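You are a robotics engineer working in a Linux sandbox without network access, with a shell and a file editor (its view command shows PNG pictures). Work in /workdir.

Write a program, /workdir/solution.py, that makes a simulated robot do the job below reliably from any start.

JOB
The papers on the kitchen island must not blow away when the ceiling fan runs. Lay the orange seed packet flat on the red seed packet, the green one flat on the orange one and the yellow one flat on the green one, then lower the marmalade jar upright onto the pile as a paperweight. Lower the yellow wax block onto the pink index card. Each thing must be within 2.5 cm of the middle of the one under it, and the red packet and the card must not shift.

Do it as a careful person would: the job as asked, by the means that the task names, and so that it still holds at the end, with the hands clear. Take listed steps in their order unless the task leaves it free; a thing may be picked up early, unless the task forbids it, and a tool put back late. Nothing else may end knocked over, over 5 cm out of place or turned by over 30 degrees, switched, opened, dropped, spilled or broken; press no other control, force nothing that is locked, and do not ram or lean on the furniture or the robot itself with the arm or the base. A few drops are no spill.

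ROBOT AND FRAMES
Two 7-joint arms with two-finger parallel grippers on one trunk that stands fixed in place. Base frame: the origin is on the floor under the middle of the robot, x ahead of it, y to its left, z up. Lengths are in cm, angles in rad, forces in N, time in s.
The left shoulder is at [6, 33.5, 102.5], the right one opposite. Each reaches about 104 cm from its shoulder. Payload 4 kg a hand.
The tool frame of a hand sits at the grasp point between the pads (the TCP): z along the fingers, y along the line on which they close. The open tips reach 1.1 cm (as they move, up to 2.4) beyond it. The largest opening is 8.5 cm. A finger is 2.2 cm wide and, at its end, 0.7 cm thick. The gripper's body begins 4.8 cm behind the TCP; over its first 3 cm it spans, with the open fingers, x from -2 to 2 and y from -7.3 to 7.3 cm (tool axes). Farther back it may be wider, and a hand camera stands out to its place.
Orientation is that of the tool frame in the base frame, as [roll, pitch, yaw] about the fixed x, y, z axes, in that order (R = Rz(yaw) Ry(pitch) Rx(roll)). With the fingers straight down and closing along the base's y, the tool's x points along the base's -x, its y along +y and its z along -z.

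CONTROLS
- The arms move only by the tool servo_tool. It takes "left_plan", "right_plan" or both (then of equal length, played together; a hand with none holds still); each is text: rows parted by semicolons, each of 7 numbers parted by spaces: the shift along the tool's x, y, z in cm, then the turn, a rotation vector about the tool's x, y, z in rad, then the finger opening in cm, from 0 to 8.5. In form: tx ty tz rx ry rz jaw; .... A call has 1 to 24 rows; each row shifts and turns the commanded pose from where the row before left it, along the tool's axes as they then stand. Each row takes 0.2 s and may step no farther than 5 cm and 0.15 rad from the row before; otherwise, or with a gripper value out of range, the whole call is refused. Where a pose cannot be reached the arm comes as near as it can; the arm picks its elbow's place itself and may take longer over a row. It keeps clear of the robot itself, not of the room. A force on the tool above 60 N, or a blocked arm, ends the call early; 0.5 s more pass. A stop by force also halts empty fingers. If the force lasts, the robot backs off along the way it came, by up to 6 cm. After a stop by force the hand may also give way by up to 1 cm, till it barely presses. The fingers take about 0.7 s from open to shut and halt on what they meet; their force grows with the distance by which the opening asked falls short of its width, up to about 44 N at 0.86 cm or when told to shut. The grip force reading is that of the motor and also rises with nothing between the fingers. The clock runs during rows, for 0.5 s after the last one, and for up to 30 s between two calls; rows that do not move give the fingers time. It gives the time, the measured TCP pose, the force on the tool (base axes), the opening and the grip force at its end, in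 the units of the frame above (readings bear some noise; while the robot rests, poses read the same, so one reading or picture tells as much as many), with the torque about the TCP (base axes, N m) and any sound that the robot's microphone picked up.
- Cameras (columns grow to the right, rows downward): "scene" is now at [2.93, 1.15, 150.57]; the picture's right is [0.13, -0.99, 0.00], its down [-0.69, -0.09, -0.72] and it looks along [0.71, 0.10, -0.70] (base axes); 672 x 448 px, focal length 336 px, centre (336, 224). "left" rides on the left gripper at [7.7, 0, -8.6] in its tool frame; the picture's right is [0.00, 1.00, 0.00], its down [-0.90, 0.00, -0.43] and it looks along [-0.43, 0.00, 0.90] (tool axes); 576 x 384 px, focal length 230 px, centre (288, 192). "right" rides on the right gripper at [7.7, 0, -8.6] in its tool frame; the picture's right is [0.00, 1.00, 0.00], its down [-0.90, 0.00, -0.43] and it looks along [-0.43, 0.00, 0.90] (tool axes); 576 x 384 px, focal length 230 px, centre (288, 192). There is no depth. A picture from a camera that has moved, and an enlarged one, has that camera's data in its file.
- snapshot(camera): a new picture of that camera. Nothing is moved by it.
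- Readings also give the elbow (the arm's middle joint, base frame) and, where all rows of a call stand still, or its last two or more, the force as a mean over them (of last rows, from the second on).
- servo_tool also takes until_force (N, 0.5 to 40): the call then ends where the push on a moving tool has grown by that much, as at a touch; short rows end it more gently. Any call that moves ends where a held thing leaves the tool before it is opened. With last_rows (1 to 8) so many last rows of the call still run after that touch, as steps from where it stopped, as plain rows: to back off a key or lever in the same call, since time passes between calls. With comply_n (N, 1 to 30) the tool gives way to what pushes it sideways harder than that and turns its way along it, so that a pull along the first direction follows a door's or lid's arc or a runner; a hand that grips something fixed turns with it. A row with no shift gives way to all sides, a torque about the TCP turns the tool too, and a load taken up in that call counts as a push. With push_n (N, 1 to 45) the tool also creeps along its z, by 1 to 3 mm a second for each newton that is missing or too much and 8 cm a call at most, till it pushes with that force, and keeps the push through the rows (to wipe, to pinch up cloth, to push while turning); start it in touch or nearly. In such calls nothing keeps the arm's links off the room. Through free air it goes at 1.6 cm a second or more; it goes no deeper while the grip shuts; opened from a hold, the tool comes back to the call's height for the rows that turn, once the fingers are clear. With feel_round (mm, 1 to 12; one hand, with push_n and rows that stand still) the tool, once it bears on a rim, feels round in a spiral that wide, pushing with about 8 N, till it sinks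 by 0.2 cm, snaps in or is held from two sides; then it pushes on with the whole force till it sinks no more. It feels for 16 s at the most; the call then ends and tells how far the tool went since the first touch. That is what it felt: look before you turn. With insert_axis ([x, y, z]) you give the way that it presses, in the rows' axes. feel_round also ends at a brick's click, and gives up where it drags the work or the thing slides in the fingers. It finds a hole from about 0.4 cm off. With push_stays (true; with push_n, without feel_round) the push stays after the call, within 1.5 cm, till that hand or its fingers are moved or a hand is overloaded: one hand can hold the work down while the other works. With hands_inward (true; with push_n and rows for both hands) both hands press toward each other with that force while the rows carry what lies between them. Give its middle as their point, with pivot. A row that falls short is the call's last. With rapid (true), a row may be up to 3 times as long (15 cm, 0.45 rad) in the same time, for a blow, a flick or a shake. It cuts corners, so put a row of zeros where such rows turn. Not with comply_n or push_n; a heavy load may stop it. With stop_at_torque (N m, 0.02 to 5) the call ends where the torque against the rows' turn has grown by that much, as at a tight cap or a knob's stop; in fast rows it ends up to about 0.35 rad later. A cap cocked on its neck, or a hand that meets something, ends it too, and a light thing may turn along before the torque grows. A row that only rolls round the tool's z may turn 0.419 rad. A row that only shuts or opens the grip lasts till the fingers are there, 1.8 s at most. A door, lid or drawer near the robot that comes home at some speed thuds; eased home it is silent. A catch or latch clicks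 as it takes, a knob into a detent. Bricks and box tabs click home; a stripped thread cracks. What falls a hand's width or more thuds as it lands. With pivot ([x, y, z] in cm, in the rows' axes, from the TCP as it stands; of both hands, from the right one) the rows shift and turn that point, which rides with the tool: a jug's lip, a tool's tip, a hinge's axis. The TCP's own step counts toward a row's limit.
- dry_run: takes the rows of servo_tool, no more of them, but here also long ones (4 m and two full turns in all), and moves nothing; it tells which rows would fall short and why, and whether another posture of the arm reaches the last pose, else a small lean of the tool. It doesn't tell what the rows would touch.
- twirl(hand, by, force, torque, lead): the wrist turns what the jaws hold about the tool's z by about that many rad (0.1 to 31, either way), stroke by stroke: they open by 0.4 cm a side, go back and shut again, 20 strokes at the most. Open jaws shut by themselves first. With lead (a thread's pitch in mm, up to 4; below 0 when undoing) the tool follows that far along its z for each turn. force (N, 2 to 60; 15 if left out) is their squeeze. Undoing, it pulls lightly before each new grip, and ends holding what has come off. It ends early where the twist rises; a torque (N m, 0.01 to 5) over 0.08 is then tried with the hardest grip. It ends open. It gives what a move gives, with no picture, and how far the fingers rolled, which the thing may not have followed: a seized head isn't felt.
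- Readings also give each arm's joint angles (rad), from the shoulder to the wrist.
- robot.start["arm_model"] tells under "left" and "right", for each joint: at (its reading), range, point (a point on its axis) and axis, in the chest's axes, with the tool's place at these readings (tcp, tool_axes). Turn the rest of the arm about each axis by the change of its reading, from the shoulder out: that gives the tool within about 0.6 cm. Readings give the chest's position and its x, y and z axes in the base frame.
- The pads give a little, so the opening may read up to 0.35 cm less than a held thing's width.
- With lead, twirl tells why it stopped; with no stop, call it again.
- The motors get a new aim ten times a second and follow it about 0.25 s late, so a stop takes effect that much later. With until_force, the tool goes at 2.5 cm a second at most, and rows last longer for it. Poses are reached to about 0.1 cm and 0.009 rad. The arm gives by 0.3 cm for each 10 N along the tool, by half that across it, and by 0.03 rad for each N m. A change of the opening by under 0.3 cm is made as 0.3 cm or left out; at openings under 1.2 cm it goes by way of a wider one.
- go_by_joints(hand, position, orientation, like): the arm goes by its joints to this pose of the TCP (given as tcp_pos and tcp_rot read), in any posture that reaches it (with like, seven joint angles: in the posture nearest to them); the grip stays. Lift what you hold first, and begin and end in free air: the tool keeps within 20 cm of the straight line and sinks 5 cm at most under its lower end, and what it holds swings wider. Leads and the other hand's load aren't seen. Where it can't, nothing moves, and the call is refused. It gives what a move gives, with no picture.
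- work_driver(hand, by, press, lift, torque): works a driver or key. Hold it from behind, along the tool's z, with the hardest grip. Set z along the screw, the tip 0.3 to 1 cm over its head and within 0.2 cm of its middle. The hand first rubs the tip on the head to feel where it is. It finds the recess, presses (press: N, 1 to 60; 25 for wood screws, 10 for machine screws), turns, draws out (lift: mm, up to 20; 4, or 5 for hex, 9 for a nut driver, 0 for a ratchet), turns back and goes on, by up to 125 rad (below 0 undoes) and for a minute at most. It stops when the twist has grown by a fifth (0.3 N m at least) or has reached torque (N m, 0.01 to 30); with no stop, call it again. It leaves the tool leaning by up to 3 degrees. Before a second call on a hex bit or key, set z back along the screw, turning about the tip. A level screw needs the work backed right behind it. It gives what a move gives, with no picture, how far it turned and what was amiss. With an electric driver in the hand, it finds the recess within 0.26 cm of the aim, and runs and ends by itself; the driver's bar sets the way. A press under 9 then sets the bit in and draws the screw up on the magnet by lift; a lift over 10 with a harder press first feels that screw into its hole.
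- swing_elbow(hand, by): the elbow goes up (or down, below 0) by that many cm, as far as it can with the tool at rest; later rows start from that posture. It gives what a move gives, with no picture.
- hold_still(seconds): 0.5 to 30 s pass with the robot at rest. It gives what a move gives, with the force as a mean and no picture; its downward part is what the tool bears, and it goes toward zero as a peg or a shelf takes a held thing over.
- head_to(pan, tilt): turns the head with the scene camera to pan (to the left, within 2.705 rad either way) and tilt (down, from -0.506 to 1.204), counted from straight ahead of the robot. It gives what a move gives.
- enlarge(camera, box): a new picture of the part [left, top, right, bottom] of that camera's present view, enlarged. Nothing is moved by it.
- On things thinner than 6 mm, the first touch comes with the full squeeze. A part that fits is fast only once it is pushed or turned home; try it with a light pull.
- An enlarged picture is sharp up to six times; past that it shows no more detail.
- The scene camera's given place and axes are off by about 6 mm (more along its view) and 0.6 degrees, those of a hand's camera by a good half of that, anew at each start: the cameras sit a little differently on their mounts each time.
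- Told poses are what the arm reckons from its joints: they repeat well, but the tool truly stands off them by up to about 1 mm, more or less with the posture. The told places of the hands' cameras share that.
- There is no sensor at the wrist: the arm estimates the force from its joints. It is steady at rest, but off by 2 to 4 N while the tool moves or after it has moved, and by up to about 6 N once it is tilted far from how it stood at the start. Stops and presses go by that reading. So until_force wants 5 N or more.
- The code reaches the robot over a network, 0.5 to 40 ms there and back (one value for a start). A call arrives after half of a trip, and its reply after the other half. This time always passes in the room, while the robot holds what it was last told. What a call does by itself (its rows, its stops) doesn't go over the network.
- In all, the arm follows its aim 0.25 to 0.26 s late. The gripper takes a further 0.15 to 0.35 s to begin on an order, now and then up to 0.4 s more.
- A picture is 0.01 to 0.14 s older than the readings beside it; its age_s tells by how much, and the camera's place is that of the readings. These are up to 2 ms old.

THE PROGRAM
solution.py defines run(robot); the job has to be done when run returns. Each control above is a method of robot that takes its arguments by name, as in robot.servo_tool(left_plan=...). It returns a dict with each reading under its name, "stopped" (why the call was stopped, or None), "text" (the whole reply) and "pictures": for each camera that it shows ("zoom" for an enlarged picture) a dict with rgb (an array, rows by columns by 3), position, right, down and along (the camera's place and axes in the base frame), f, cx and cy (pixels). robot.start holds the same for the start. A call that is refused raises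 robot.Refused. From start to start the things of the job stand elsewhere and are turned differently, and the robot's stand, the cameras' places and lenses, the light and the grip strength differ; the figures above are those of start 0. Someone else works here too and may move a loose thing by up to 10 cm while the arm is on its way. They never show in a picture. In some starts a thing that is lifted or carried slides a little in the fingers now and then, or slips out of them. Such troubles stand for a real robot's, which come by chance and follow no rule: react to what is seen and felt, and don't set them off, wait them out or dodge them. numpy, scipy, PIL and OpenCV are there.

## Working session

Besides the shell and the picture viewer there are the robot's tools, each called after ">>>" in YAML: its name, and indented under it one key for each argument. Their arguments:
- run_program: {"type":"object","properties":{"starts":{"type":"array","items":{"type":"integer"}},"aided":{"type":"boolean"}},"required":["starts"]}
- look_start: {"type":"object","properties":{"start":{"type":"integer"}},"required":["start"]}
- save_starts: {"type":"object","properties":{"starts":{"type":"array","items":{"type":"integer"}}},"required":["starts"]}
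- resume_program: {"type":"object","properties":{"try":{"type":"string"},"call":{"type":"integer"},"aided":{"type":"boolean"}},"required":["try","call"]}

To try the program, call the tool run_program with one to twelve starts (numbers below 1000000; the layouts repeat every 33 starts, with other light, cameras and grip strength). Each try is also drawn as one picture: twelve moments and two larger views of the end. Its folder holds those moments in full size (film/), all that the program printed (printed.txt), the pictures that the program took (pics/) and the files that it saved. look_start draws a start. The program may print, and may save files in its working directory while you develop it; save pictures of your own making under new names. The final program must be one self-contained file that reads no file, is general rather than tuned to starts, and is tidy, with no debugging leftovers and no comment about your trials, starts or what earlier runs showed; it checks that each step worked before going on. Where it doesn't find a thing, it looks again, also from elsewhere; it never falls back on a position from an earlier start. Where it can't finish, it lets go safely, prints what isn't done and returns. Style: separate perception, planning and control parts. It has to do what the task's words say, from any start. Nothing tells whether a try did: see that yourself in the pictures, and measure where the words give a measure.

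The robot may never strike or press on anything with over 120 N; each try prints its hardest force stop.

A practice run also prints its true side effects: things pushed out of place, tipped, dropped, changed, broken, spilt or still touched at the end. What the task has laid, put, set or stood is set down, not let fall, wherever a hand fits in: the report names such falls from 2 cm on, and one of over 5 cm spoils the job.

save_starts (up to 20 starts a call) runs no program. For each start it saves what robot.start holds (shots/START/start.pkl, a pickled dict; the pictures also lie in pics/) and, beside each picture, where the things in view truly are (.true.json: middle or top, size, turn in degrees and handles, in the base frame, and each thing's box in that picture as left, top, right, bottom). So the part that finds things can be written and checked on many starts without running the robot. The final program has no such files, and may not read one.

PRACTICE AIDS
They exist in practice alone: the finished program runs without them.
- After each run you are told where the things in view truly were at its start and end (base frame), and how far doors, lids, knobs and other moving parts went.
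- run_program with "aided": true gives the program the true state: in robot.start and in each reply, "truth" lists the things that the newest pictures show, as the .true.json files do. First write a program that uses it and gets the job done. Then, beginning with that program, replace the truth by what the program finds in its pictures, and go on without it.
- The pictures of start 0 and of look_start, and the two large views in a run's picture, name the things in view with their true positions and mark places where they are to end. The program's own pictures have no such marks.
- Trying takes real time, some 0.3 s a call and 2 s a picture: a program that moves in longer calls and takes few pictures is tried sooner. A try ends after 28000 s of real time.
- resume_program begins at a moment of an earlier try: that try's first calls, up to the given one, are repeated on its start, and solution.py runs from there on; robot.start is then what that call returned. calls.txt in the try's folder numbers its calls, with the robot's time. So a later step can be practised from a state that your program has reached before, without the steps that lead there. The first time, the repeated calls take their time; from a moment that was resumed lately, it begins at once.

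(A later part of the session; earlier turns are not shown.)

```bash
cd /workdir; ls; wc -l src/*.py; cat build.sh; cat src/a_models.py
```

```text
build.sh
data.py
explib.py
lib.py
mont.py
offplan.py
pics
runs
shots
solution.py
src
src_old
start0
summ.py
tmp
  254 src/a_models.py
  345 src/b_see.py
   29 src/b_truth.py
  316 src/c_plan.py
  132 src/d_control.py
  381 src/e_job.py
   61 src/z_dev.py
 1518 total
#!/bin/bash
# usage: build.sh truth|dev|final
cd /workdir
case $1 in
 truth) cat src/a_models.py src/b_truth.py src/c_plan.py src/d_control.py src/e_job.py src/z_dev.py > solution.py;;
 dev) cat src/a_models.py src/b_see.py src/c_plan.py src/d_control.py src/e_job.py src/z_dev.py > solution.py;;
 final) cat src/a_models.py src/b_see.py src/c_plan.py src/d_control.py src/e_job.py > solution.py;;
esac
python3 -c "import solution" && wc -l solution.py
"""Pile four seed packets under a marmalade jar and weigh an index card down with a wax block.

Parts: models (things, hand, arm), perception, planning, control, and the job that ties them
together. Lengths are in cm and angles in rad, in the base frame unless said otherwise.
"""
from contextlib import suppress
from dataclasses import dataclass, field, replace
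from functools import lru_cache
from itertools import product

import cv2
import numpy as np
from scipy import ndimage
from scipy.spatial.transform import Rotation

# ======================================================================================
# Models
# ======================================================================================

RED, ORANGE, GREEN, YELLOW = "red packet", "orange packet", "green packet", "yellow packet"
JAR, BLOCK, CARD = "marmalade jar", "wax block", "index card"
PACKETS = (RED, ORANGE, GREEN, YELLOW)
STEPS = ((ORANGE, RED), (GREEN, ORANGE), (YELLOW, GREEN), (JAR, YELLOW), (BLOCK, CARD))

SIZES = {JAR: (6.8, 6.8, 9.5), BLOCK: (8.0, 5.6, 2.6), CARD: (12.7, 7.6, 0.2),
         **{name: (11.0, 7.5, 0.4) for name in PACKETS}}
LID_RADIUS, LID_HEIGHT = 2.95, 1.4
WORKTOP_HEIGHT = 88.0  # nominal: the height in use is felt with the fingers

SIDES = {"left": 1, "right": -1}
UPPER_ARM, FOREARM, WRIST_TO_TCP = 42.07, 31.43, 30.95
WIDE_OPEN = 8.5
PAD_HALF_WIDTH, PAD_THICKNESS, PAD_LENGTH = 1.1, 0.7, 3.75

# A hand's pose is an array of x, y, z, heading and tilt. The heading is the compass direction of
# the camera's side; the tilt leans the fingers that way. The jaws always close level.
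Z, HEADING, TILT = 2, 3, 4


def wrap(angle, period=2 * np.pi):
    return (angle + period / 2) % period - period / 2


def turned(xy, angle):
    """Plane vectors turned about the vertical; shapes broadcast."""
    xy = np.asarray(xy, float)
    cos, sin = np.cos(angle), np.sin(angle)
    return np.stack([cos * xy[..., 0] - sin * xy[..., 1], sin * xy[..., 0] + cos * xy[..., 1]], -1)


def at_height(xy, z):
    xy = np.asarray(xy, float)
    return np.concatenate([xy, np.broadcast_to(z, xy.shape[:-1])[..., None]], -1)


def raised(pose, by):
    return pose + np.array([0, 0, by, 0, 0])


def tool_axes(poses):
    """Rotation matrices whose columns are the tool's x, y and z."""
    ch, sh = np.cos(poses[..., HEADING]), np.sin(poses[..., HEADING])
    ct, st = np.cos(poses[..., TILT]), np.sin(poses[..., TILT])
    return np.stack([np.stack([ct * ch, ct * sh, st], -1), np.stack([sh, -ch, 0 * ch], -1),
                     np.stack([st * ch, st * sh, -ct], -1)], -1)


def subdivide(path, step, turn):
    """Poses along a polyline, the first included, at most `step` and `turn` apart."""
    poses = [path[0]]
    for a, b in zip(path, path[1:]):
        count = max(np.linalg.norm((b - a)[:3]) / step, np.linalg.norm((b - a)[3:]) / turn)
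        poses.extend(np.linspace(a, b, int(np.ceil(count - 1e-9)) + 1)[1:])
    return np.array(poses)


@dataclass(eq=False)
class Thing:
    name: str
    xy: np.ndarray
    yaw: float  # direction of the long side
    z: float  # of the underside
    doubt: float = 0.5  # how far off the place may be; infinite once the thing was missed there

    @property
    def size(self):
        return np.array(SIZES[self.name])

    @property
    def top(self):
        return self.z + self.size[2]

    @property
    def flat(self):
        return self.size[2] < 1.0

    @property
    def lost(self):
        return np.isinf(self.doubt)

    def gap(self, points):
        """Level distance of points from the footprint, negative inside it."""
        offset = points[..., :2] - self.xy
        if self.name == JAR:
            return np.hypot(offset[..., 0], offset[..., 1]) - self.size[0] / 2
        excess = np.abs(turned(offset, -self.yaw)) - self.size[:2] / 2
        along, across = excess[..., 0], excess[..., 1]
        outside = np.hypot(np.maximum(along, 0), np.maximum(across, 0))
        return outside + np.minimum(np.maximum(along, across), 0)

    def footprint(self, inset=0.0):
        return self.xy + turned(rim_of(self.name)[0] * (1 - 2 * inset / self.size[:2]), self.yaw)


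@lru_cache(None)
def rim_of(name, spacing=0.5):
    """Points round a thing's footprint and their outward normals, in its own axes."""
    length, width, _ = SIZES[name]
    if name == JAR:
        normals = turned([1, 0], np.arange(0, 2 * np.pi, 2 * spacing / length))
        return normals * length / 2, normals
    corners = np.array([[1, -1], [1, 1], [-1, 1], [-1, -1], [1, -1]]) * [length / 2, width / 2]
    points, normals = [], []
    for k, (a, b) in enumerate(zip(corners, corners[1:])):
        count = round(np.linalg.norm(b - a) / spacing)
        points.extend(a + np.outer((np.arange(count) + 0.5) / count, b - a))
        normals.extend([turned([1, 0], k * np.pi / 2)] * count)
    return np.array(points), np.array(normals)


@dataclass
class World:
    top: float = WORKTOP_HEIGHT
    corners: np.ndarray = None  # of the island's top, counter-clockwise
    things: dict = field(default_factory=dict)  # by name; what was laid down last comes last

    def others(self, name):
        return [thing for thing in self.things.values() if thing.name != name]

    def level_under(self, thing):
        """The height on which a thing would come to lie."""
        return max((other.top for other in self.others(thing.name) if other.flat and not other.lost
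                    and other.gap(thing.footprint(0.6)).min() < 0), default=self.top)

    def lay(self, thing):
        self.things.pop(thing.name, None)
        self.things[thing.name] = replace(thing, z=self.level_under(thing))

    def settle(self, held=None):
        """Let each thing but the held one rest on what lay there before it."""
        resting = replace(self, things={})
        for thing in self.others(held):
            resting.lay(thing)
        self.things.update(resting.things)

    def with_thing(self, thing):
        return replace(self, things={**self.things, thing.name: thing})

    def without(self, *names):
        return replace(self, things={k: v for k, v in self.things.items() if k not in names})

    def inset(self, points):
        """How far inside the island's edge points lie."""
        edges = np.roll(self.corners, -1, 0) - self.corners
        inward = turned(edges, np.pi / 2) / np.linalg.norm(edges, axis=1, keepdims=True)
        return ((points[..., None, :2] - self.corners) * inward).sum(-1).min(-1)

    def places(self, spacing):
        """A grid of points over the island."""
        ticks = (np.arange(low, high, spacing)
                 for low, high in zip(self.corners.min(0), self.corners.max(0)))
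        grid = np.stack(np.meshgrid(*ticks), -1).reshape(-1, 2)
        return grid[self.inset(grid) > 0]


@dataclass
class Load:
    """A thing in the hand, placed relative to the TCP in level axes along the heading."""
    name: str
    offset: np.ndarray
    turn: float
    drop: float  # from the TCP down to the thing's underside

    @classmethod
    def of(cls, thing, pose):
        drop = max(pose[Z] - thing.z, tip_drop(thing.size[1], pose[TILT]))
        return cls(thing.name, turned(thing.xy - pose[:2], -pose[HEADING]),
                   thing.yaw - pose[HEADING], drop)

    def thing_at(self, pose):
        return Thing(self.name, pose[:2] + turned(self.offset, pose[HEADING]),
                     pose[HEADING] + self.turn, pose[Z] - self.drop)

    def underside(self, poses):
        rim = self.offset + turned(rim_of(self.name)[0], self.turn)
        return at_height(poses[:, None, :2] + turned(rim, poses[:, None, HEADING]),
                         poses[:, None, Z] - self.drop)


def tip_reach(opening):
    """How far the fingertips stand beyond the TCP."""
    return np.interp(opening, [0, 5.0, 7.0, 7.5, 8.5], [2.36, 2.04, 1.6, 1.42, 1.05])


def tip_drop(opening, tilt):
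    """How far the fingertips' lowest edge lies under the TCP."""
    return tip_reach(opening) * np.cos(tilt) + PAD_HALF_WIDTH * np.abs(np.sin(tilt))


def box_points(spans, spacing):
    """Points over the faces of a box given by its x, y and z spans."""
    ticks = [np.linspace(a, b, int(np.ceil(abs(b - a) / spacing)) + 1) for a, b in spans]
    grid = np.array(list(product(*ticks)))
    return grid[np.isclose(grid[:, :, None], np.array(spans)).any((1, 2))]


@lru_cache(None)
def hand_points(opening):
    """Points over the hand, in the tool frame."""
    half, tip = opening / 2, tip_reach(opening)
    finger = np.vstack([
        box_points([(-PAD_HALF_WIDTH, PAD_HALF_WIDTH), (half, half + PAD_THICKNESS),
                    (tip - 0.7, tip)], 0.75),
        box_points([(-1.1, 1.1), (half, half + 1.45), (tip - 4.4, tip - 0.7)], 1.3),
        box_points([(-1.9, 1.9), (half, max(half + 3.3, 6.6)), (-9.6, tip - 4.5)], 2.0)])
    body = [box_points(spans, 2.6) for spans in (
        [(-2.0, 2.0), (-3.9, 3.9), (-10.0, -4.8)],  # palm
        [(-3.8, 3.8), (-3.8, 3.8), (-20.0, -10.0)],  # wrist
        [(-5.5, -3.0), (-1.7, 1.7), (-12.4, -8.4)],  # connector
        [(5.0, 10.1), (-2.2, 2.2), (-12.0, -8.2)],  # camera
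        [(3.8, 8.1), (-4.6, 4.6), (-17.3, -13.4)])]  # wrist housing
    return np.vstack([finger, finger * [1, -1, 1], *body])


def shoulder_of(side):
    return np.array([6.0, 33.5 * SIDES[side], 102.5])


def arm_posture(side, poses):
    """Shoulder-to-wrist distance, and the joint angles of the posture with the elbow on top."""
    fingers = tool_axes(poses)[..., 2]
    wrist = poses[..., :3] - WRIST_TO_TCP * fingers - shoulder_of(side)
    span = np.linalg.norm(wrist, axis=-1)
    azimuth = np.arctan2(wrist[..., 1], wrist[..., 0])
    bend = (span ** 2 - UPPER_ARM ** 2 - FOREARM ** 2) / (2 * UPPER_ARM * FOREARM)
    elbow = np.arccos(np.clip(bend, -1, 1))
    lift = np.arccos(wrist[..., 2] / span) - np.arctan2(FOREARM * np.sin(elbow),
                                                        UPPER_ARM + FOREARM * np.cos(elbow))
    level = np.sin(lift + elbow)
    forearm = np.stack([level * np.cos(azimuth), level * np.sin(azimuth), np.cos(lift + elbow)], -1)
    pitch = np.arccos(np.clip((forearm * fingers).sum(-1), -1, 1))
    sign, zero = SIDES[side], 0 * span
    roll = sign * (azimuth - poses[..., HEADING])
    return span, np.stack([-sign * azimuth, lift, zero, elbow, zero, pitch, roll], -1)
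```

```bash
cd /workdir; cat src/b_see.py
```

```text
# ======================================================================================
# Perception
# ======================================================================================

WOOD = np.array([0.80, 0.64, 0.54])  # pictures are balanced so that the island has this colour
# Middle hue and its spread in degrees, least saturation and least chroma, after balancing.
PAINTS = {RED: (4, 9, 0.28, 0.22), ORANGE: (29, 8, 0.39, 0.33), GREEN: (115, 45, 0.14, 0.07),
          YELLOW: (49, 13, 0.3, 0.26), BLOCK: (49, 13, 0.3, 0.26), JAR: (49, 13, 0.28, 0.24),
          CARD: (-28, 20, 0.14, 0.14)}
FINGERTIP = np.array([0.8, WIDE_OPEN / 2, 0.95])  # its corner in a hand's picture, tool frame
FINE_DOUBT, ROUGH_DOUBT = 0.006, 0.025  # error per cm of distance, with and without calibration
SEARCH_RADIUS = 14.0


def ramp(value, middle, half_width):
    return np.clip(0.5 + (value - middle) / (2 * half_width), 0, 1)


def disc(radius):
    return cv2.getStructuringElement(cv2.MORPH_ELLIPSE, (2 * radius + 1,) * 2)


def hue_saturation_value(rgb):
    return cv2.split(cv2.cvtColor(rgb.astype(np.float32), cv2.COLOR_RGB2HSV))


def wood_like(rgb):
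    hue, saturation, value = hue_saturation_value(rgb)
    return (np.abs(hue - 22) < 11) & (np.abs(saturation - 0.37) < 0.19) & (value > 0.3)


class Camera:
    """The geometry of one picture."""

    def __init__(self, picture):
        self.eye = np.array(picture["position"], float)
        self.axes = np.array([picture[axis] for axis in ("right", "down", "along")], float)
        self.focal, self.centre = picture["f"], np.array([picture["cx"], picture["cy"]]) - 0.5
        self.shape = picture["rgb"].shape[:2]
        self.pixels = np.stack(np.meshgrid(np.arange(self.shape[1]), np.arange(self.shape[0])), -1)

    def depth(self, points):
        return (points - self.eye) @ self.axes[2]

    def project(self, points):
        local = (points - self.eye) @ self.axes.T
        return self.centre + self.focal * local[..., :2] / np.maximum(local[..., 2:], 1e-3)

    def rays(self, pixels):
        return at_height((pixels - self.centre) / self.focal, 1.0) @ self.axes

    def on_level(self, pixels, z):
        rays = self.rays(pixels)
        return (self.eye + rays * (z - self.eye[2]) / np.minimum(rays[..., 2:], -1e-3))[..., :2]

    def sample(self, image, points):
        """An image's values where points show; NaN outside the picture."""
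        columns, rows = np.moveaxis(self.project(points), -1, 0)
        return ndimage.map_coordinates(image, [rows, columns], order=1, cval=np.nan)

    def silhouette(self, thing):
        rim = thing.footprint()
        points = np.vstack([at_height(rim, z) for z in np.linspace(thing.z, thing.top, 6)])
        pixels = self.project(points[self.depth(points) > 1.0])
        mask = np.zeros(self.shape, np.uint8)
        if len(pixels) > 2:
            cv2.fillConvexPoly(mask, cv2.convexHull(pixels.round().astype(np.int32)), 1)
        return cv2.dilate(mask, disc(3)) > 0


class View(Camera):
    """A picture with its colours balanced on the island's wood."""

    def __init__(self, picture, world, doubt):
        super().__init__(picture)
        self.doubt = doubt
        rgb = cv2.GaussianBlur(picture["rgb"].astype(np.float32) / 255, (0, 0), 0.7)
        inside = world.inset(self.on_level(self.pixels[::4, ::4], world.top)) > 2.0
        wood = rgb[::4, ::4][inside & wood_like(rgb[::4, ::4])]
        if len(wood) > 100:
            rgb *= WOOD / np.median(wood, 0)
        self.hue, self.saturation, self.value = hue_saturation_value(rgb)
        drab = (self.value < 0.3) | ((self.saturation < 0.12) & (self.value < 0.8))
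        drab = cv2.morphologyEx(drab.astype(np.uint8), cv2.MORPH_CLOSE, disc(2))
        self.hand = cv2.morphologyEx(drab, cv2.MORPH_OPEN, np.ones((7, 7), np.uint8))
        self.shade = np.where(cv2.dilate(self.hand, disc(3)), np.nan, rgb.mean(2) + 0.05)

    def evidence(self, name, others):
        """How much each pixel has a thing's colour, from 0 to 1; NaN where it cannot be told."""
        hue, spread, saturation, chroma = PAINTS[name]
        paint = np.minimum.reduce([ramp(-np.abs(wrap(self.hue - hue, 360)), -spread, 2.5),
                                   ramp(self.saturation, saturation, 0.04),
                                   ramp(self.saturation * self.value, chroma, 0.04)])
        paint = cv2.morphologyEx(paint, cv2.MORPH_CLOSE, disc(3))  # fills the printed lines
        paint[cv2.dilate(self.hand, disc(2)) > 0] = np.nan
        for other in others:
            paint[self.silhouette(other)] = np.nan
        return paint


def find_island(picture, top):
    """The corners of the island's top: the region of reddish tan that best fills a rectangle."""
    camera = Camera(picture)
    ground = camera.on_level(camera.pixels, top)
    areas = camera.depth(at_height(ground, top)) ** 3 / camera.focal ** 2 / (camera.eye[2] - top)
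    rgb = cv2.GaussianBlur(picture["rgb"].astype(np.float32) / 255, (0, 0), 1.2)
    redness = np.log((rgb[..., 0] + 0.01) / (rgb[..., 1] + 0.01))
    tan = wood_like(rgb) & (np.linalg.norm(ground, axis=-1) < 130.0)
    best, best_score = None, 0.0
    for least in np.arange(0.12, 0.34, 0.02):
        mask = cv2.morphologyEx((tan & (redness > least)).astype(np.uint8), cv2.MORPH_OPEN, disc(2))
        labels, count = ndimage.label(mask)
        for label, area in enumerate(ndimage.sum(areas, labels, range(1, count + 1)), 1):
            if area > 1500.0:
                frame = cv2.minAreaRect(ground[labels == label].astype(np.float32))
                score = area - 0.6 * np.prod(frame[1])
                if score > best_score:
                    best, best_score = cv2.boxPoints(frame).astype(float), score
    return best


def mount_error(view, tcp, axes):
    """How far a hand's camera sits from its told place, in tool axes, going by the open fingertips.

    None where a fingertip does not stand out from what lies behind it.
    """
    corners = tcp + FINGERTIP * [[1, -1, 1], [1, 1, 1]] @ axes.T
    hand, window, tips = view.pixels[view.hand > 0], 0.12 * view.focal, []
    for expected, inward in zip(view.project(corners), (1, -1)):
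        near = hand[np.abs(hand - expected).max(1) < window]
        if len(near) == 0:
            return None
        lead = near @ [inward, -1]
        tips.append(near[lead >= lead.max() - 1].mean(0))
        if np.abs(tips[-1] - expected).max() > 0.75 * window:
            return None
    if abs(tips[0][1] - tips[1][1]) > 3.0:
        return None
    rays = view.rays(np.array(tips))
    eye = (corners - rays * WIDE_OPEN / np.linalg.norm(rays[0] - rays[1])).mean(0)
    return (eye - view.eye) @ axes


@dataclass
class Sighting:
    thing: Thing
    shown: float  # share of the outline that is in plain view
    match: float  # share of that which the picture bears out

    def meets(self, shown, match):
        return self.shown > shown and self.match > match

    @property
    def merit(self):
        return self.match + 0.3 * self.shown


def outline(camera, thing, xy, yaw, spacing):
    """Points and normals round a thing, or the jar's lid, as a camera sees it at one or many poses."""
    rim, normals = rim_of(thing.name, spacing)
    low = thing.z
    if thing.name == JAR:
        rim, low = normals * LID_RADIUS, thing.top - LID_HEIGHT
    yaw = np.asarray(yaw)[..., None]
    rim, normals = xy[..., None, :] + turned(rim, yaw), turned(normals, yaw)
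    near_side = ((camera.eye[:2] - rim) * normals).sum(-1) > 0
    return at_height(rim, np.where(near_side, low, thing.top)), at_height(normals, 0.0)


def find_edges(view, evidence, points, normals, reach):
    """For each normal: how far along it the colour ends (or NaN), and whether it is in plain view."""
    steps = np.linspace(-reach, reach, 25)
    profiles = view.sample(evidence, points[:, None] + steps[:, None] * normals[:, None])
    known = np.isfinite(profiles)
    last = np.argmax(np.cumsum(np.where(known, profiles - 0.5, 0), 1), 1).clip(0, len(steps) - 2)
    inner, outer = (profiles[np.arange(len(points)), k] for k in (last, last + 1))
    share = (inner - 0.5) / np.where((inner > 0.5) & (outer <= 0.5), inner - outer, np.nan)
    return steps[last] + share * (steps[1] - steps[0]), known[:, 6:19].all(1)


def likeness(view, evidence, thing):
    """How well a thing's top looks the part: its colour, and print on a packet but not on wax."""
    def on_top(image, points):
        return view.sample(image, at_height(thing.xy + turned(points, thing.yaw), thing.top))

    rim, normals = rim_of(thing.name, 1.0)
    border = on_top(evidence, normals * (LID_RADIUS - 0.5) if thing.name == JAR
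                    else rim * (1 - 2.0 / thing.size[:2]))
    score = min(np.nanmean(border) / 0.85, 1.0) if np.isfinite(border).any() else 1.0
    middle = np.meshgrid(*(np.arange(-0.28 * side, 0.29 * side, 0.4) for side in thing.size[:2]))
    shades = on_top(view.shade + 0 * evidence, np.stack(middle, -1))
    changes = np.abs(np.diff(shades, axis=0)) / shades[1:]
    if thing.name in (YELLOW, BLOCK) and np.isfinite(changes).mean() > 0.5:
        printed = ramp(np.nanmean(changes), 0.028, 0.014)
        score *= 1 - 0.3 * (printed if thing.name == BLOCK else 1 - printed) ** 2
    return score


def fit(view, evidence, guess):
    """Draw a thing's outline onto the nearby edges of its colour."""
    thing, swell = replace(guess), 0.0
    sight = at_height(thing.xy, thing.top) - view.eye
    tolerance = 0.15 + 1.5 * np.linalg.norm(sight) / view.focal
    stiffness = np.diag([0.3, 0.3, 5.0, 8.0])
    for reach in (1.5, 1.5, 1.1, 0.8, 0.8, 0.8):
        points, normals = outline(view, thing, thing.xy, thing.yaw, 0.5)
        misses, shown = find_edges(view, evidence, points + swell * normals, normals, reach)
        levers = (turned(points[:, :2] - thing.xy, np.pi / 2) * normals[:, :2]).sum(1)
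        found = np.isfinite(misses)
        slopes = np.column_stack([normals[:, :2], levers, np.ones(len(levers))])[found]
        step = np.zeros(4)
        for scale in np.array([2.0, 1.0, 0.5, 0.5]) * tolerance * reach:
            weighted = slopes.T / (1 + ((misses[found] - slopes @ step) / scale) ** 2)
            step = np.linalg.solve(weighted @ slopes + stiffness,
                                   weighted @ misses[found] - stiffness[3] * swell)
        thing.xy, thing.yaw = thing.xy + step[:2], thing.yaw + step[2]
        swell = np.clip(swell + step[3], -tolerance, tolerance)
    match = (np.abs(misses[shown]) < tolerance).sum() / max(shown.sum(), 1)
    thing.doubt = view.doubt * (sight @ sight) / -sight[2] / max(shown.mean() * match, 0.1)
    return Sighting(thing, shown.mean(), match * likeness(view, evidence, thing))


def search(view, evidence, guess, places):
    """Sightings of a thing at the few places that suit it best."""
    nearby = turned([1.8, 0], np.arange(6) * np.pi / 3)
    painted = np.nan_to_num(view.sample(evidence, at_height(places[:, None] + nearby, guess.top)))
    places = places[painted.mean(1) > 0.2]
    yaws = [0.0] if guess.name == JAR else np.radians(np.arange(0, 180, 12))
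    xy, yaw = np.repeat(places, len(yaws), 0), np.tile(yaws, len(places))
    points, normals = outline(view, guess, xy, yaw, 1.4)
    inner, outer = (np.nan_to_num(view.sample(evidence, points + side * normals) - 0.5).mean(1)
                    for side in (-1.0, 0.8))
    scores, sightings = inner - outer, []
    while len(sightings) < 4 and scores.max(initial=0) > 0.25:
        best = np.argmax(scores)
        sightings.append(fit(view, evidence, replace(guess, xy=xy[best], yaw=yaw[best])))
        scores[np.linalg.norm(xy - xy[best], axis=1) < 3.0] = 0
    return sightings


def obstructions(thing, world):
    """The things that may hide a thing or be mistaken for it."""
    return [other for other in world.others(thing.name) if not other.lost
            and (other.top > thing.top + 0.25 or PAINTS[other.name][0] == PAINTS[thing.name][0])]


def note(world, sighting):
    """Take a sighting over, unless the thing's place is known better and it has not moved."""
    new, old = sighting.thing, world.things.get(sighting.thing.name)
    if old is None or new.doubt < max(old.doubt, 0.45) \
            or np.linalg.norm(new.xy - old.xy) > 2.5 * new.doubt:
        world.things[new.name] = new


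def follow_things(world, view):
    """Check each thing at its known place, top down. Returns the names of those found there."""
    seen = set()
    for thing in sorted(world.things.values(), key=lambda thing: -thing.top):
        if thing.top < view.eye[2] - 4.0:
            evidence = view.evidence(thing.name, obstructions(thing, world))
            sighting = fit(view, evidence, thing)
            if sighting.meets(0.3, 0.8):
                note(world, sighting)
                seen.add(thing.name)
            elif sighting.shown > 0.5 and likeness(view, evidence, thing) < 0.4:
                world.things[thing.name] = replace(thing, doubt=np.inf)
    return seen


def find_things(world, view, names):
    """Search for things, taking the clearest first. Returns the names of those found."""
    def sightings(name):
        thing = world.things.get(name) or Thing(name, np.zeros(2), 0.0, world.top, np.inf)
        if thing.top > view.eye[2] - 4.0:
            return
        places = world.places(0.8)
        if not thing.lost:
            places = places[np.linalg.norm(places - thing.xy, axis=1) < SEARCH_RADIUS]
        for sighting in search(view, view.evidence(name, obstructions(thing, world)), thing, places):
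            stayed = np.linalg.norm(sighting.thing.xy - thing.xy) < 2.5
            if sighting.meets(0.45, 0.62 if stayed or thing.lost else 0.8):
                yield sighting

    found = set()
    while True:
        options = [sighting for name in sorted(names - found) for sighting in sightings(name)]
        if not options:
            return found
        best = max(options, key=lambda sighting: sighting.merit)
        note(world, best)
        found.add(best.thing.name)


class Eyes:
    """Keeps the world up to date from the cameras."""

    def __init__(self, link, world):
        self.link, self.world = link, world
        self.mount_errors = {side: [] for side in SIDES}

    def calibrated(self, side):
        return bool(self.mount_errors[side])

    def look(self, arm, held=None):
        """Look with a hand's camera. Returns the names of the things seen."""
        view = View(self.link.picture(arm.side), self.world, ROUGH_DOUBT)
        tcp, axes = arm.measured_frame()
        error = mount_error(view, tcp, axes) if arm.opening == WIDE_OPEN else None
        if error is not None:
            self.mount_errors[arm.side].append(error)
        if self.calibrated(arm.side):
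            view.eye += axes @ np.median(self.mount_errors[arm.side], 0)
            view.doubt = FINE_DOUBT
        seen = follow_things(self.world, view)
        seen |= find_things(self.world, view, set(SIZES) - seen)
        self.world.settle(held)
        return seen

    def map_island(self):
        """Find the island and turn the head to it. Returns whether it was found."""
        for pan in (0.0, 0.6, -0.6):
            self.link.call("head_to", pan=pan, tilt=0.8)
            picture = self.link.picture("scene")
            corners = find_island(picture, self.world.top)
            if corners is not None:
                sight = at_height(corners.mean(0), self.world.top) - picture["position"]
                self.link.call("head_to", pan=float(np.arctan2(sight[1], sight[0])),
                               tilt=float(np.arctan2(-sight[2], np.hypot(*sight[:2]))))
                centred = find_island(self.link.picture("scene"), self.world.top)
                self.world.corners = corners if centred is None else centred
                return True
        return False

    def survey(self, names):
        """Find roughly where things are with the head's camera."""
        camera = Camera(self.link.picture("scene"))
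        pixels = camera.project(np.vstack([at_height(self.world.corners, self.world.top + rise)
                                           for rise in (-4.0, 12.0)]))
        box = np.clip([pixels.min(0), pixels.max(0)], 0, camera.shape[::-1]).ravel()
        fresh = replace(self.world, things={})
        found = find_things(fresh, View(self.link.picture("scene", box), fresh, ROUGH_DOUBT), set(SIZES))
        self.world.things.update({name: fresh.things[name] for name in names if name in found})
        self.world.settle()
```

```bash
cd /workdir; cat src/c_plan.py
```

```text
# ======================================================================================
# Planning
# ======================================================================================

TILTS = np.radians([0, 10, 15, 20, 25, 30, 35, 40, 45, 50])
HEADINGS = np.radians(np.arange(-180, 180, 15))
LOOK_HEIGHT = 18.0  # of the TCP over the island: the hand clears the jar on the pile
CARRY_CLEARANCE = 2.2  # of a load over flat things
TALL_MARGIN, FLAT_MARGIN = 1.0, 0.3  # least room between the hand and things
JAR_GRIP_DEPTH = 3.0
SLIDE_OPENING = 3.0
SQUEEZE = {JAR: 5.0, BLOCK: 4.4, **dict.fromkeys(PACKETS, 6.8)}  # openings asked in a grip


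@dataclass
class Goal:
    xy: np.ndarray
    z: float
    yaw: float = None  # preferred direction of the long side


@dataclass
class Move:
    """What one hand is to do; the pose is where it grips, lets go or presses."""
    side: str
    pose: np.ndarray
    cost: float
    path: list = None
    level: float = None  # of the fingertips in a pinch


def over(value, limit):
    return np.maximum(value - limit, 0)


def strain(side, poses):
    """Cost of poses to the arm: zero where they are easy, infinite out of reach."""
    span, joints = arm_posture(side, poses)
    azimuth, pitch, roll = (np.abs(joints[..., k]) for k in (0, 5, 6))
    reached = (span < 72.4) & (span > 26.0) & (azimuth < 2.0) & (pitch < 1.95) & (roll < 2.6)
    cost = 0.3 * over(span, 68.5) + 0.2 * over(30.0, span) + 1.5 * over(roll, 1.5) \
        + 2.0 * over(0.45, pitch)
    return np.where(reached, cost, np.inf)


def room(world, poses, opening, load=None):
    """For each pose, the least room that the hand and its load have from tall and flat things.

    Things count as columns, so what is free at a pose is free straight above it too.
    """
    points = poses[:, None, :3] + hand_points(opening) @ tool_axes(poses).swapaxes(1, 2)
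    if load:
        points = np.concatenate([points, load.underside(poses)], 1)
    tall, flat = np.full(len(poses), np.inf), np.full(len(poses), np.inf)
    for thing in world.others(load and load.name):
        near = np.linalg.norm(poses[:, :2] - thing.xy, axis=1) < 28.0
        low = (points[..., 2] < thing.top + (0.05 if thing.flat else 3.0)) & near[:, None]
        gaps = thing.gap(points[low])
        if not thing.flat:
            rise = points[low][:, 2] - thing.top
            gaps = np.where(rise > 0, np.hypot(over(gaps, 0), rise), gaps)
        np.minimum.at(flat if thing.flat else tall, np.nonzero(low)[0], gaps)
    return tall, flat


def pose_costs(world, side, poses, lift, opening=WIDE_OPEN):
    """Cost of working at poses that the hand enters and leaves from `lift` straight above."""
    cost = np.maximum(strain(side, poses), strain(side, raised(poses, lift)))
    reached = np.isfinite(cost)
    tall, flat = room(world, poses[reached], opening)
    crowding = 0.8 * over(3.0, tall) + 4.0 * over(0.9, flat)
    cost[reached] += np.where((tall >= TALL_MARGIN) & (flat >= FLAT_MARGIN), crowding, np.inf)
    return cost


def facing(side, xy, headings):
    """Headings, by whole turns, nearest to the direction from the shoulder."""
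    offset = xy - shoulder_of(side)[:2]
    azimuth = np.arctan2(offset[1], offset[0])
    return azimuth + wrap(headings - azimuth)


def hover_over(thing, pose):
    """The pose straight above at which the open hand is clear of a thing."""
    return raised(pose, thing.top + tip_drop(WIDE_OPEN, pose[TILT]) + 1.9 - pose[Z])


def headroom(name):
    """How far a hand must be able to rise from where it takes or leaves a thing."""
    return {JAR: JAR_GRIP_DEPTH + 4.0, BLOCK: 4.0}.get(name, 3.2)


def grip_ways(world, thing):
    """Rows of heading, offsets along and across it, the level to grip at, and cost."""
    halves = thing.yaw + np.array([0, np.pi])
    if thing.name == JAR:
        return [(heading, 0, 0, thing.top - JAR_GRIP_DEPTH, 0) for heading in HEADINGS]
    if thing.name == BLOCK:  # a skew grip turns the block into the jaws
        return [(heading + skew, along, 0, thing.z + 0.6, 7 * abs(skew) + 0.5 * abs(along))
                for heading in halves for skew in np.radians([0, -8, 8, -16, 16])
                for along in (0, -1.5, 1.5)]
    ways = [(heading, along, across, world.top, 0.3 * abs(along) + 3 * abs(across))
            for heading in halves for along in (0, -1, 1, -2, 2, -3, 3, -4, 4, -4.8, 4.8)
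            for across in (0, -0.2, 0.2)]
    if thing.z > world.top + 0.1:  # on top of another thing it can be pinched where that bears it
        ways += [(heading, along, 0, thing.z, cost + 1.5) for heading, along, across, _, cost in ways
                 if across == 0 and min(other.gap(thing.xy + turned([along, 0], heading))
                                        for other in world.others(thing.name)) < 1.0]
    return ways


def grips(world, thing, side):
    """The ways in which one hand can take a thing, cheapest first."""
    heading, along, across, level, cost, tilt = np.array(
        [(*way, tilt) for way in grip_ways(world, thing) for tilt in TILTS]).T
    above = {JAR: 0.0, BLOCK: tip_drop(thing.size[1], tilt)}.get(thing.name, 0.1 + tip_drop(WIDE_OPEN, tilt))
    poses = np.column_stack([thing.xy + turned(np.column_stack([along, across]), heading),
                             level + above, facing(side, thing.xy, heading), tilt])
    rest = world.without(thing.name)
    cost = cost + 2.0 * tilt + 4.0 * over(tilt, 0.6) + pose_costs(rest, side, poses, headroom(thing.name))
    if thing.flat and thing.z > world.top + 0.1:  # the closing fingers must not catch what is under it
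        cost[room(rest, poses, SQUEEZE[thing.name])[1] < 0] = np.inf
    return [Move(side, poses[k], cost[k], level=level[k]) for k in np.argsort(cost) if np.isfinite(cost[k])]


def path_cost(world, side, path, opening, load=None):
    """Cost of a path, infinite where it is out of reach or comes too near to a thing."""
    poses = subdivide(path, 1.5, 0.12)
    if np.isinf(strain(side, poses[1:])).any():
        return np.inf
    tall, flat = room(world, poses, opening, load)
    if tall.min() < min(1.8, tall[0] - 0.2, tall[-1] - 0.2) or flat[1:].min(initial=9) < 0:
        return np.inf
    cost = 0.015 * len(poses) + 0.3 * over(3.0, tall.min())
    if load:  # a load travels over the island and, where it can, over nothing else
        middles = poses[:, :2] + turned(load.offset, poses[:, HEADING])
        inset = world.inset(middles)
        if inset.min() < min(4.0, inset[0] - 0.3, inset[-1] - 0.3):
            return np.inf
        gaps = [thing.gap(middles) for thing in world.others(load.name)]
        cost += 0.06 * (np.min(gaps, 0) < 4.5).sum()
    return cost


def carry_path(world, side, start, end, load):
    """The cheapest way for a load between two poses: straight, round things, or over them."""
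    line = (end - start)[:2]
    aside = np.append(turned(line, np.pi / 2) / max(np.linalg.norm(line), 1e-6), [0, 0, 0])
    bends = [[]] + [[(share, swerve) for share in shares]
                    for swerve in (6, -6, 12, -12, 18, -18, 26, -26)
                    for shares in ((0.5,), (0.15,), (0.85,), (0.0, 1.0))]
    flats = [thing.top for thing in world.others(load.name) if thing.flat]
    lowest = max(flats, default=world.top) + CARRY_CLEARANCE
    levels = [lowest] + sorted(thing.top + CARRY_CLEARANCE + 0.2
                               for thing in world.others(load.name) if not thing.flat)
    for level in levels:
        a, b = (raised(pose, level + load.drop - pose[Z]) for pose in (start, end))
        paths = [[a, *(a + share * (b - a) + swerve * aside for share, swerve in bend), b]
                 for bend in bends]
        costs = [path_cost(world, side, path, WIDE_OPEN, load) for path in paths]
        best = int(np.argmin(costs))
        if np.isfinite(costs[best]):
            return paths[best], costs[best] + 0.6 * (level - lowest)
    return None, np.inf


def carry_legs(world, load, path):
    """A path in legs, which are short wherever a load that slid down would push something."""
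    poses = subdivide(path, 1.0, 0.1)[1:]
    gaps = [other.gap(load.underside(poses)).min(1) for other in world.others(load.name)]
    return np.split(poses, np.nonzero(np.min(gaps, 0)[1:] < 0.5)[0] + 1)


def releases(world, side, start, load, goal):
    """The poses from which the load, held as it is, can be set on the goal, cheapest first."""
    headings = np.append(HEADINGS, start[HEADING])
    if goal.yaw is not None:
        headings = np.append(headings, goal.yaw - load.turn + np.array([0, np.pi]))
    headings = facing(side, goal.xy, headings)
    poses = np.column_stack([goal.xy - turned(load.offset, headings), 0 * headings + goal.z + load.drop,
                             headings, 0 * headings + start[TILT]])
    cost = 0.3 * np.abs(headings - start[HEADING])
    if goal.yaw is not None:
        cost += 0.9 * np.sqrt(np.abs(wrap(headings + load.turn - goal.yaw, np.pi)))
    cost += pose_costs(world.without(load.name), side, raised(poses, 0.2), headroom(load.name))
    for other in world.others(load.name):  # the load should not come to lie over a neighbour
        if other.gap(goal.xy) > 0:
            penalty = np.inf if other.top > goal.z + 0.1 else 3.0
            cost += np.where(other.gap(load.underside(poses)).min(1) < 0.3, penalty, 0)
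    return [Move(side, poses[k], cost[k]) for k in np.argsort(cost) if np.isfinite(cost[k])]


def delivery(world, side, start, load, goal):
    """The release and the carrying path for a load, or None."""
    for release in releases(world, side, start, load, goal)[:4]:
        path, cost = carry_path(world, side, start, release.pose, load)
        if path:
            return replace(release, path=path, cost=release.cost + cost)
    return None


def transfer(world, name, goal, bias=lambda move: 0.0):
    """The best grip from which the same hand can also set the thing on the goal, or None."""
    thing = world.things[name]
    options, bound = [], np.inf
    for grip in sorted((replace(grip, cost=grip.cost + bias(grip)) for side in SIDES
                        for grip in grips(world, thing, side)), key=lambda move: move.cost):
        if grip.cost > bound + 1.0:
            break
        for release in releases(world, grip.side, grip.pose, Load.of(thing, grip.pose), goal)[:1]:
            options.append((grip.cost + release.cost, grip))
            bound = min(bound, options[-1][0])
    best = None
    for least, grip in sorted(options, key=lambda option: option[0])[:8]:
        if best and best.cost < least + 2.0:
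            break
        release = delivery(world, grip.side, grip.pose, Load.of(thing, grip.pose), goal)
        if release and (best is None or grip.cost + release.cost < best.cost):
            best = replace(grip, cost=grip.cost + release.cost)
    return best


def slide(world, name):
    """A press on a thing and a path that slides it to where it is easy to take, or None."""
    thing = world.things[name]
    rim = thing.footprint()
    gaps = [(other, min(other.gap(rim).min() - 0.1, 1.0)) for other in world.others(name)]
    heading, tilt = np.array(list(product(HEADINGS, TILTS))).T
    for length in (2.0, 3.5, 5.0, 7.5, 10.0, 13.0):
        options = []
        for shift in turned([length, 0], thing.yaw + np.arange(12) * np.pi / 6):
            moved = replace(thing, xy=thing.xy + shift)
            swept = rim + np.linspace(0, 1, 12)[:, None, None] * shift
            if world.inset(moved.xy) < min(4.0, world.inset(thing.xy)) \
                    or any(other.gap(swept).min() < least for other, least in gaps):
                continue
            ease = min((grip.cost for side in SIDES for grip in grips(world, moved, side)[:1]),
                       default=np.inf)
            for side in SIDES if np.isfinite(ease) else ():
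                poses = np.column_stack([np.tile(thing.xy, (len(tilt), 1)),
                                         thing.top + tip_drop(SLIDE_OPENING, tilt),
                                         facing(side, thing.xy, heading), tilt])
                ends = poses + np.append(shift, [0, 0, 0])
                cost = 2.0 * tilt + sum(pose_costs(world.without(name), side, raised(p, 0.1), 3.0,
                                                   SLIDE_OPENING) for p in (poses, ends))
                k = np.argmin(cost)
                options.append(Move(side, poses[k], ease + cost[k], [ends[k]]))
        best = min(options, key=lambda move: move.cost, default=None)
        if best and best.cost < 2.0 + length:
            return best
    return None


def free_spots(world, name, near):
    """Goals on the bare island with room round them, best first."""
    spots = world.places(3.0)
    spots = spots[world.inset(spots) > 7.0]
    radius = np.hypot(*SIZES[name][:2]) / 2 if name != JAR else SIZES[name][0] / 2
    cost = 0.03 * np.linalg.norm(spots - near, axis=1)
    for other in world.others(name):
        gap = other.gap(spots) - radius
        cost += np.where(gap > 1.5, 0.2 * over(7.0, gap), np.inf)
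    goals = []
    for k in np.argsort(cost):
        if np.isfinite(cost[k]) and all(np.linalg.norm(spots[k] - goal.xy) > 7 for goal in goals):
            goals.append(Goal(spots[k], world.top, None if name == JAR else 0.0))
    return goals[:6]


def detour(world, name, goal, movable, worth):
    """A thing and a free spot for it that bring a transfer's cost under `worth`, or None.

    That is a tall thing in the way, or the thing itself, to be gripped anew there.
    """
    options = []
    for other in (world.things[other] for other in (*movable, name)):
        if other.name != name and not transfer(world.without(other.name), name, goal):
            continue
        for spot in free_spots(world, other.name, other.xy if other.name != name else goal.xy):
            first = transfer(world, other.name, spot)
            after = world.with_thing(replace(other, xy=spot.xy, z=spot.z, yaw=0.0))
            second = first and transfer(after, name, goal)
            if second and max(first.cost, second.cost) < worth:
                options.append((first.cost + second.cost, other.name, spot))
    return min(options, key=lambda option: option[0])[1:] if options else None


def look_pose(world, side, xy):
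    """A pose clear over all things from which the hand's camera sees a place and its surroundings."""
    offset = xy - shoulder_of(side)[:2]
    distance, heading = np.linalg.norm(offset), np.arctan2(offset[1], offset[0])
    tilt = np.interp(distance, [35, 70], [0, np.radians(25)])
    radius = np.clip(distance - np.interp(distance, [35, 70], [1, 9]), 30, 75)
    place = shoulder_of(side)[:2] + turned([radius, 0], heading)
    return np.array([*place, world.top + LOOK_HEIGHT, heading, tilt])


def park_pose(world, side):
    sign = SIDES[side]
    return np.array([24.0, 66.0 * sign, world.top + 24.0, sign, 0.0])


def free_path(world, side, start, end, opening):
    """A way for the empty hand: straight, or else by way of poses over its ends. None if blocked."""
    def above(pose):
        heights = [z for z in world.top + np.array([7.0, 11.0, 15.5]) if z > pose[Z]]
        return [[]] + [[pose + [0, 0, z - pose[Z], 0, lean]]
                       for z in heights for lean in np.radians([0, 10, 20])]

    paths = [[start, *first, *last, end] for first in above(start) for last in above(end)]
    for path in sorted(paths, key=lambda p: (len(p), len(subdivide(p, 1.0, 0.04)))):
        if np.isfinite(path_cost(world, side, path, opening)):
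            return path[1:]
    return None
```

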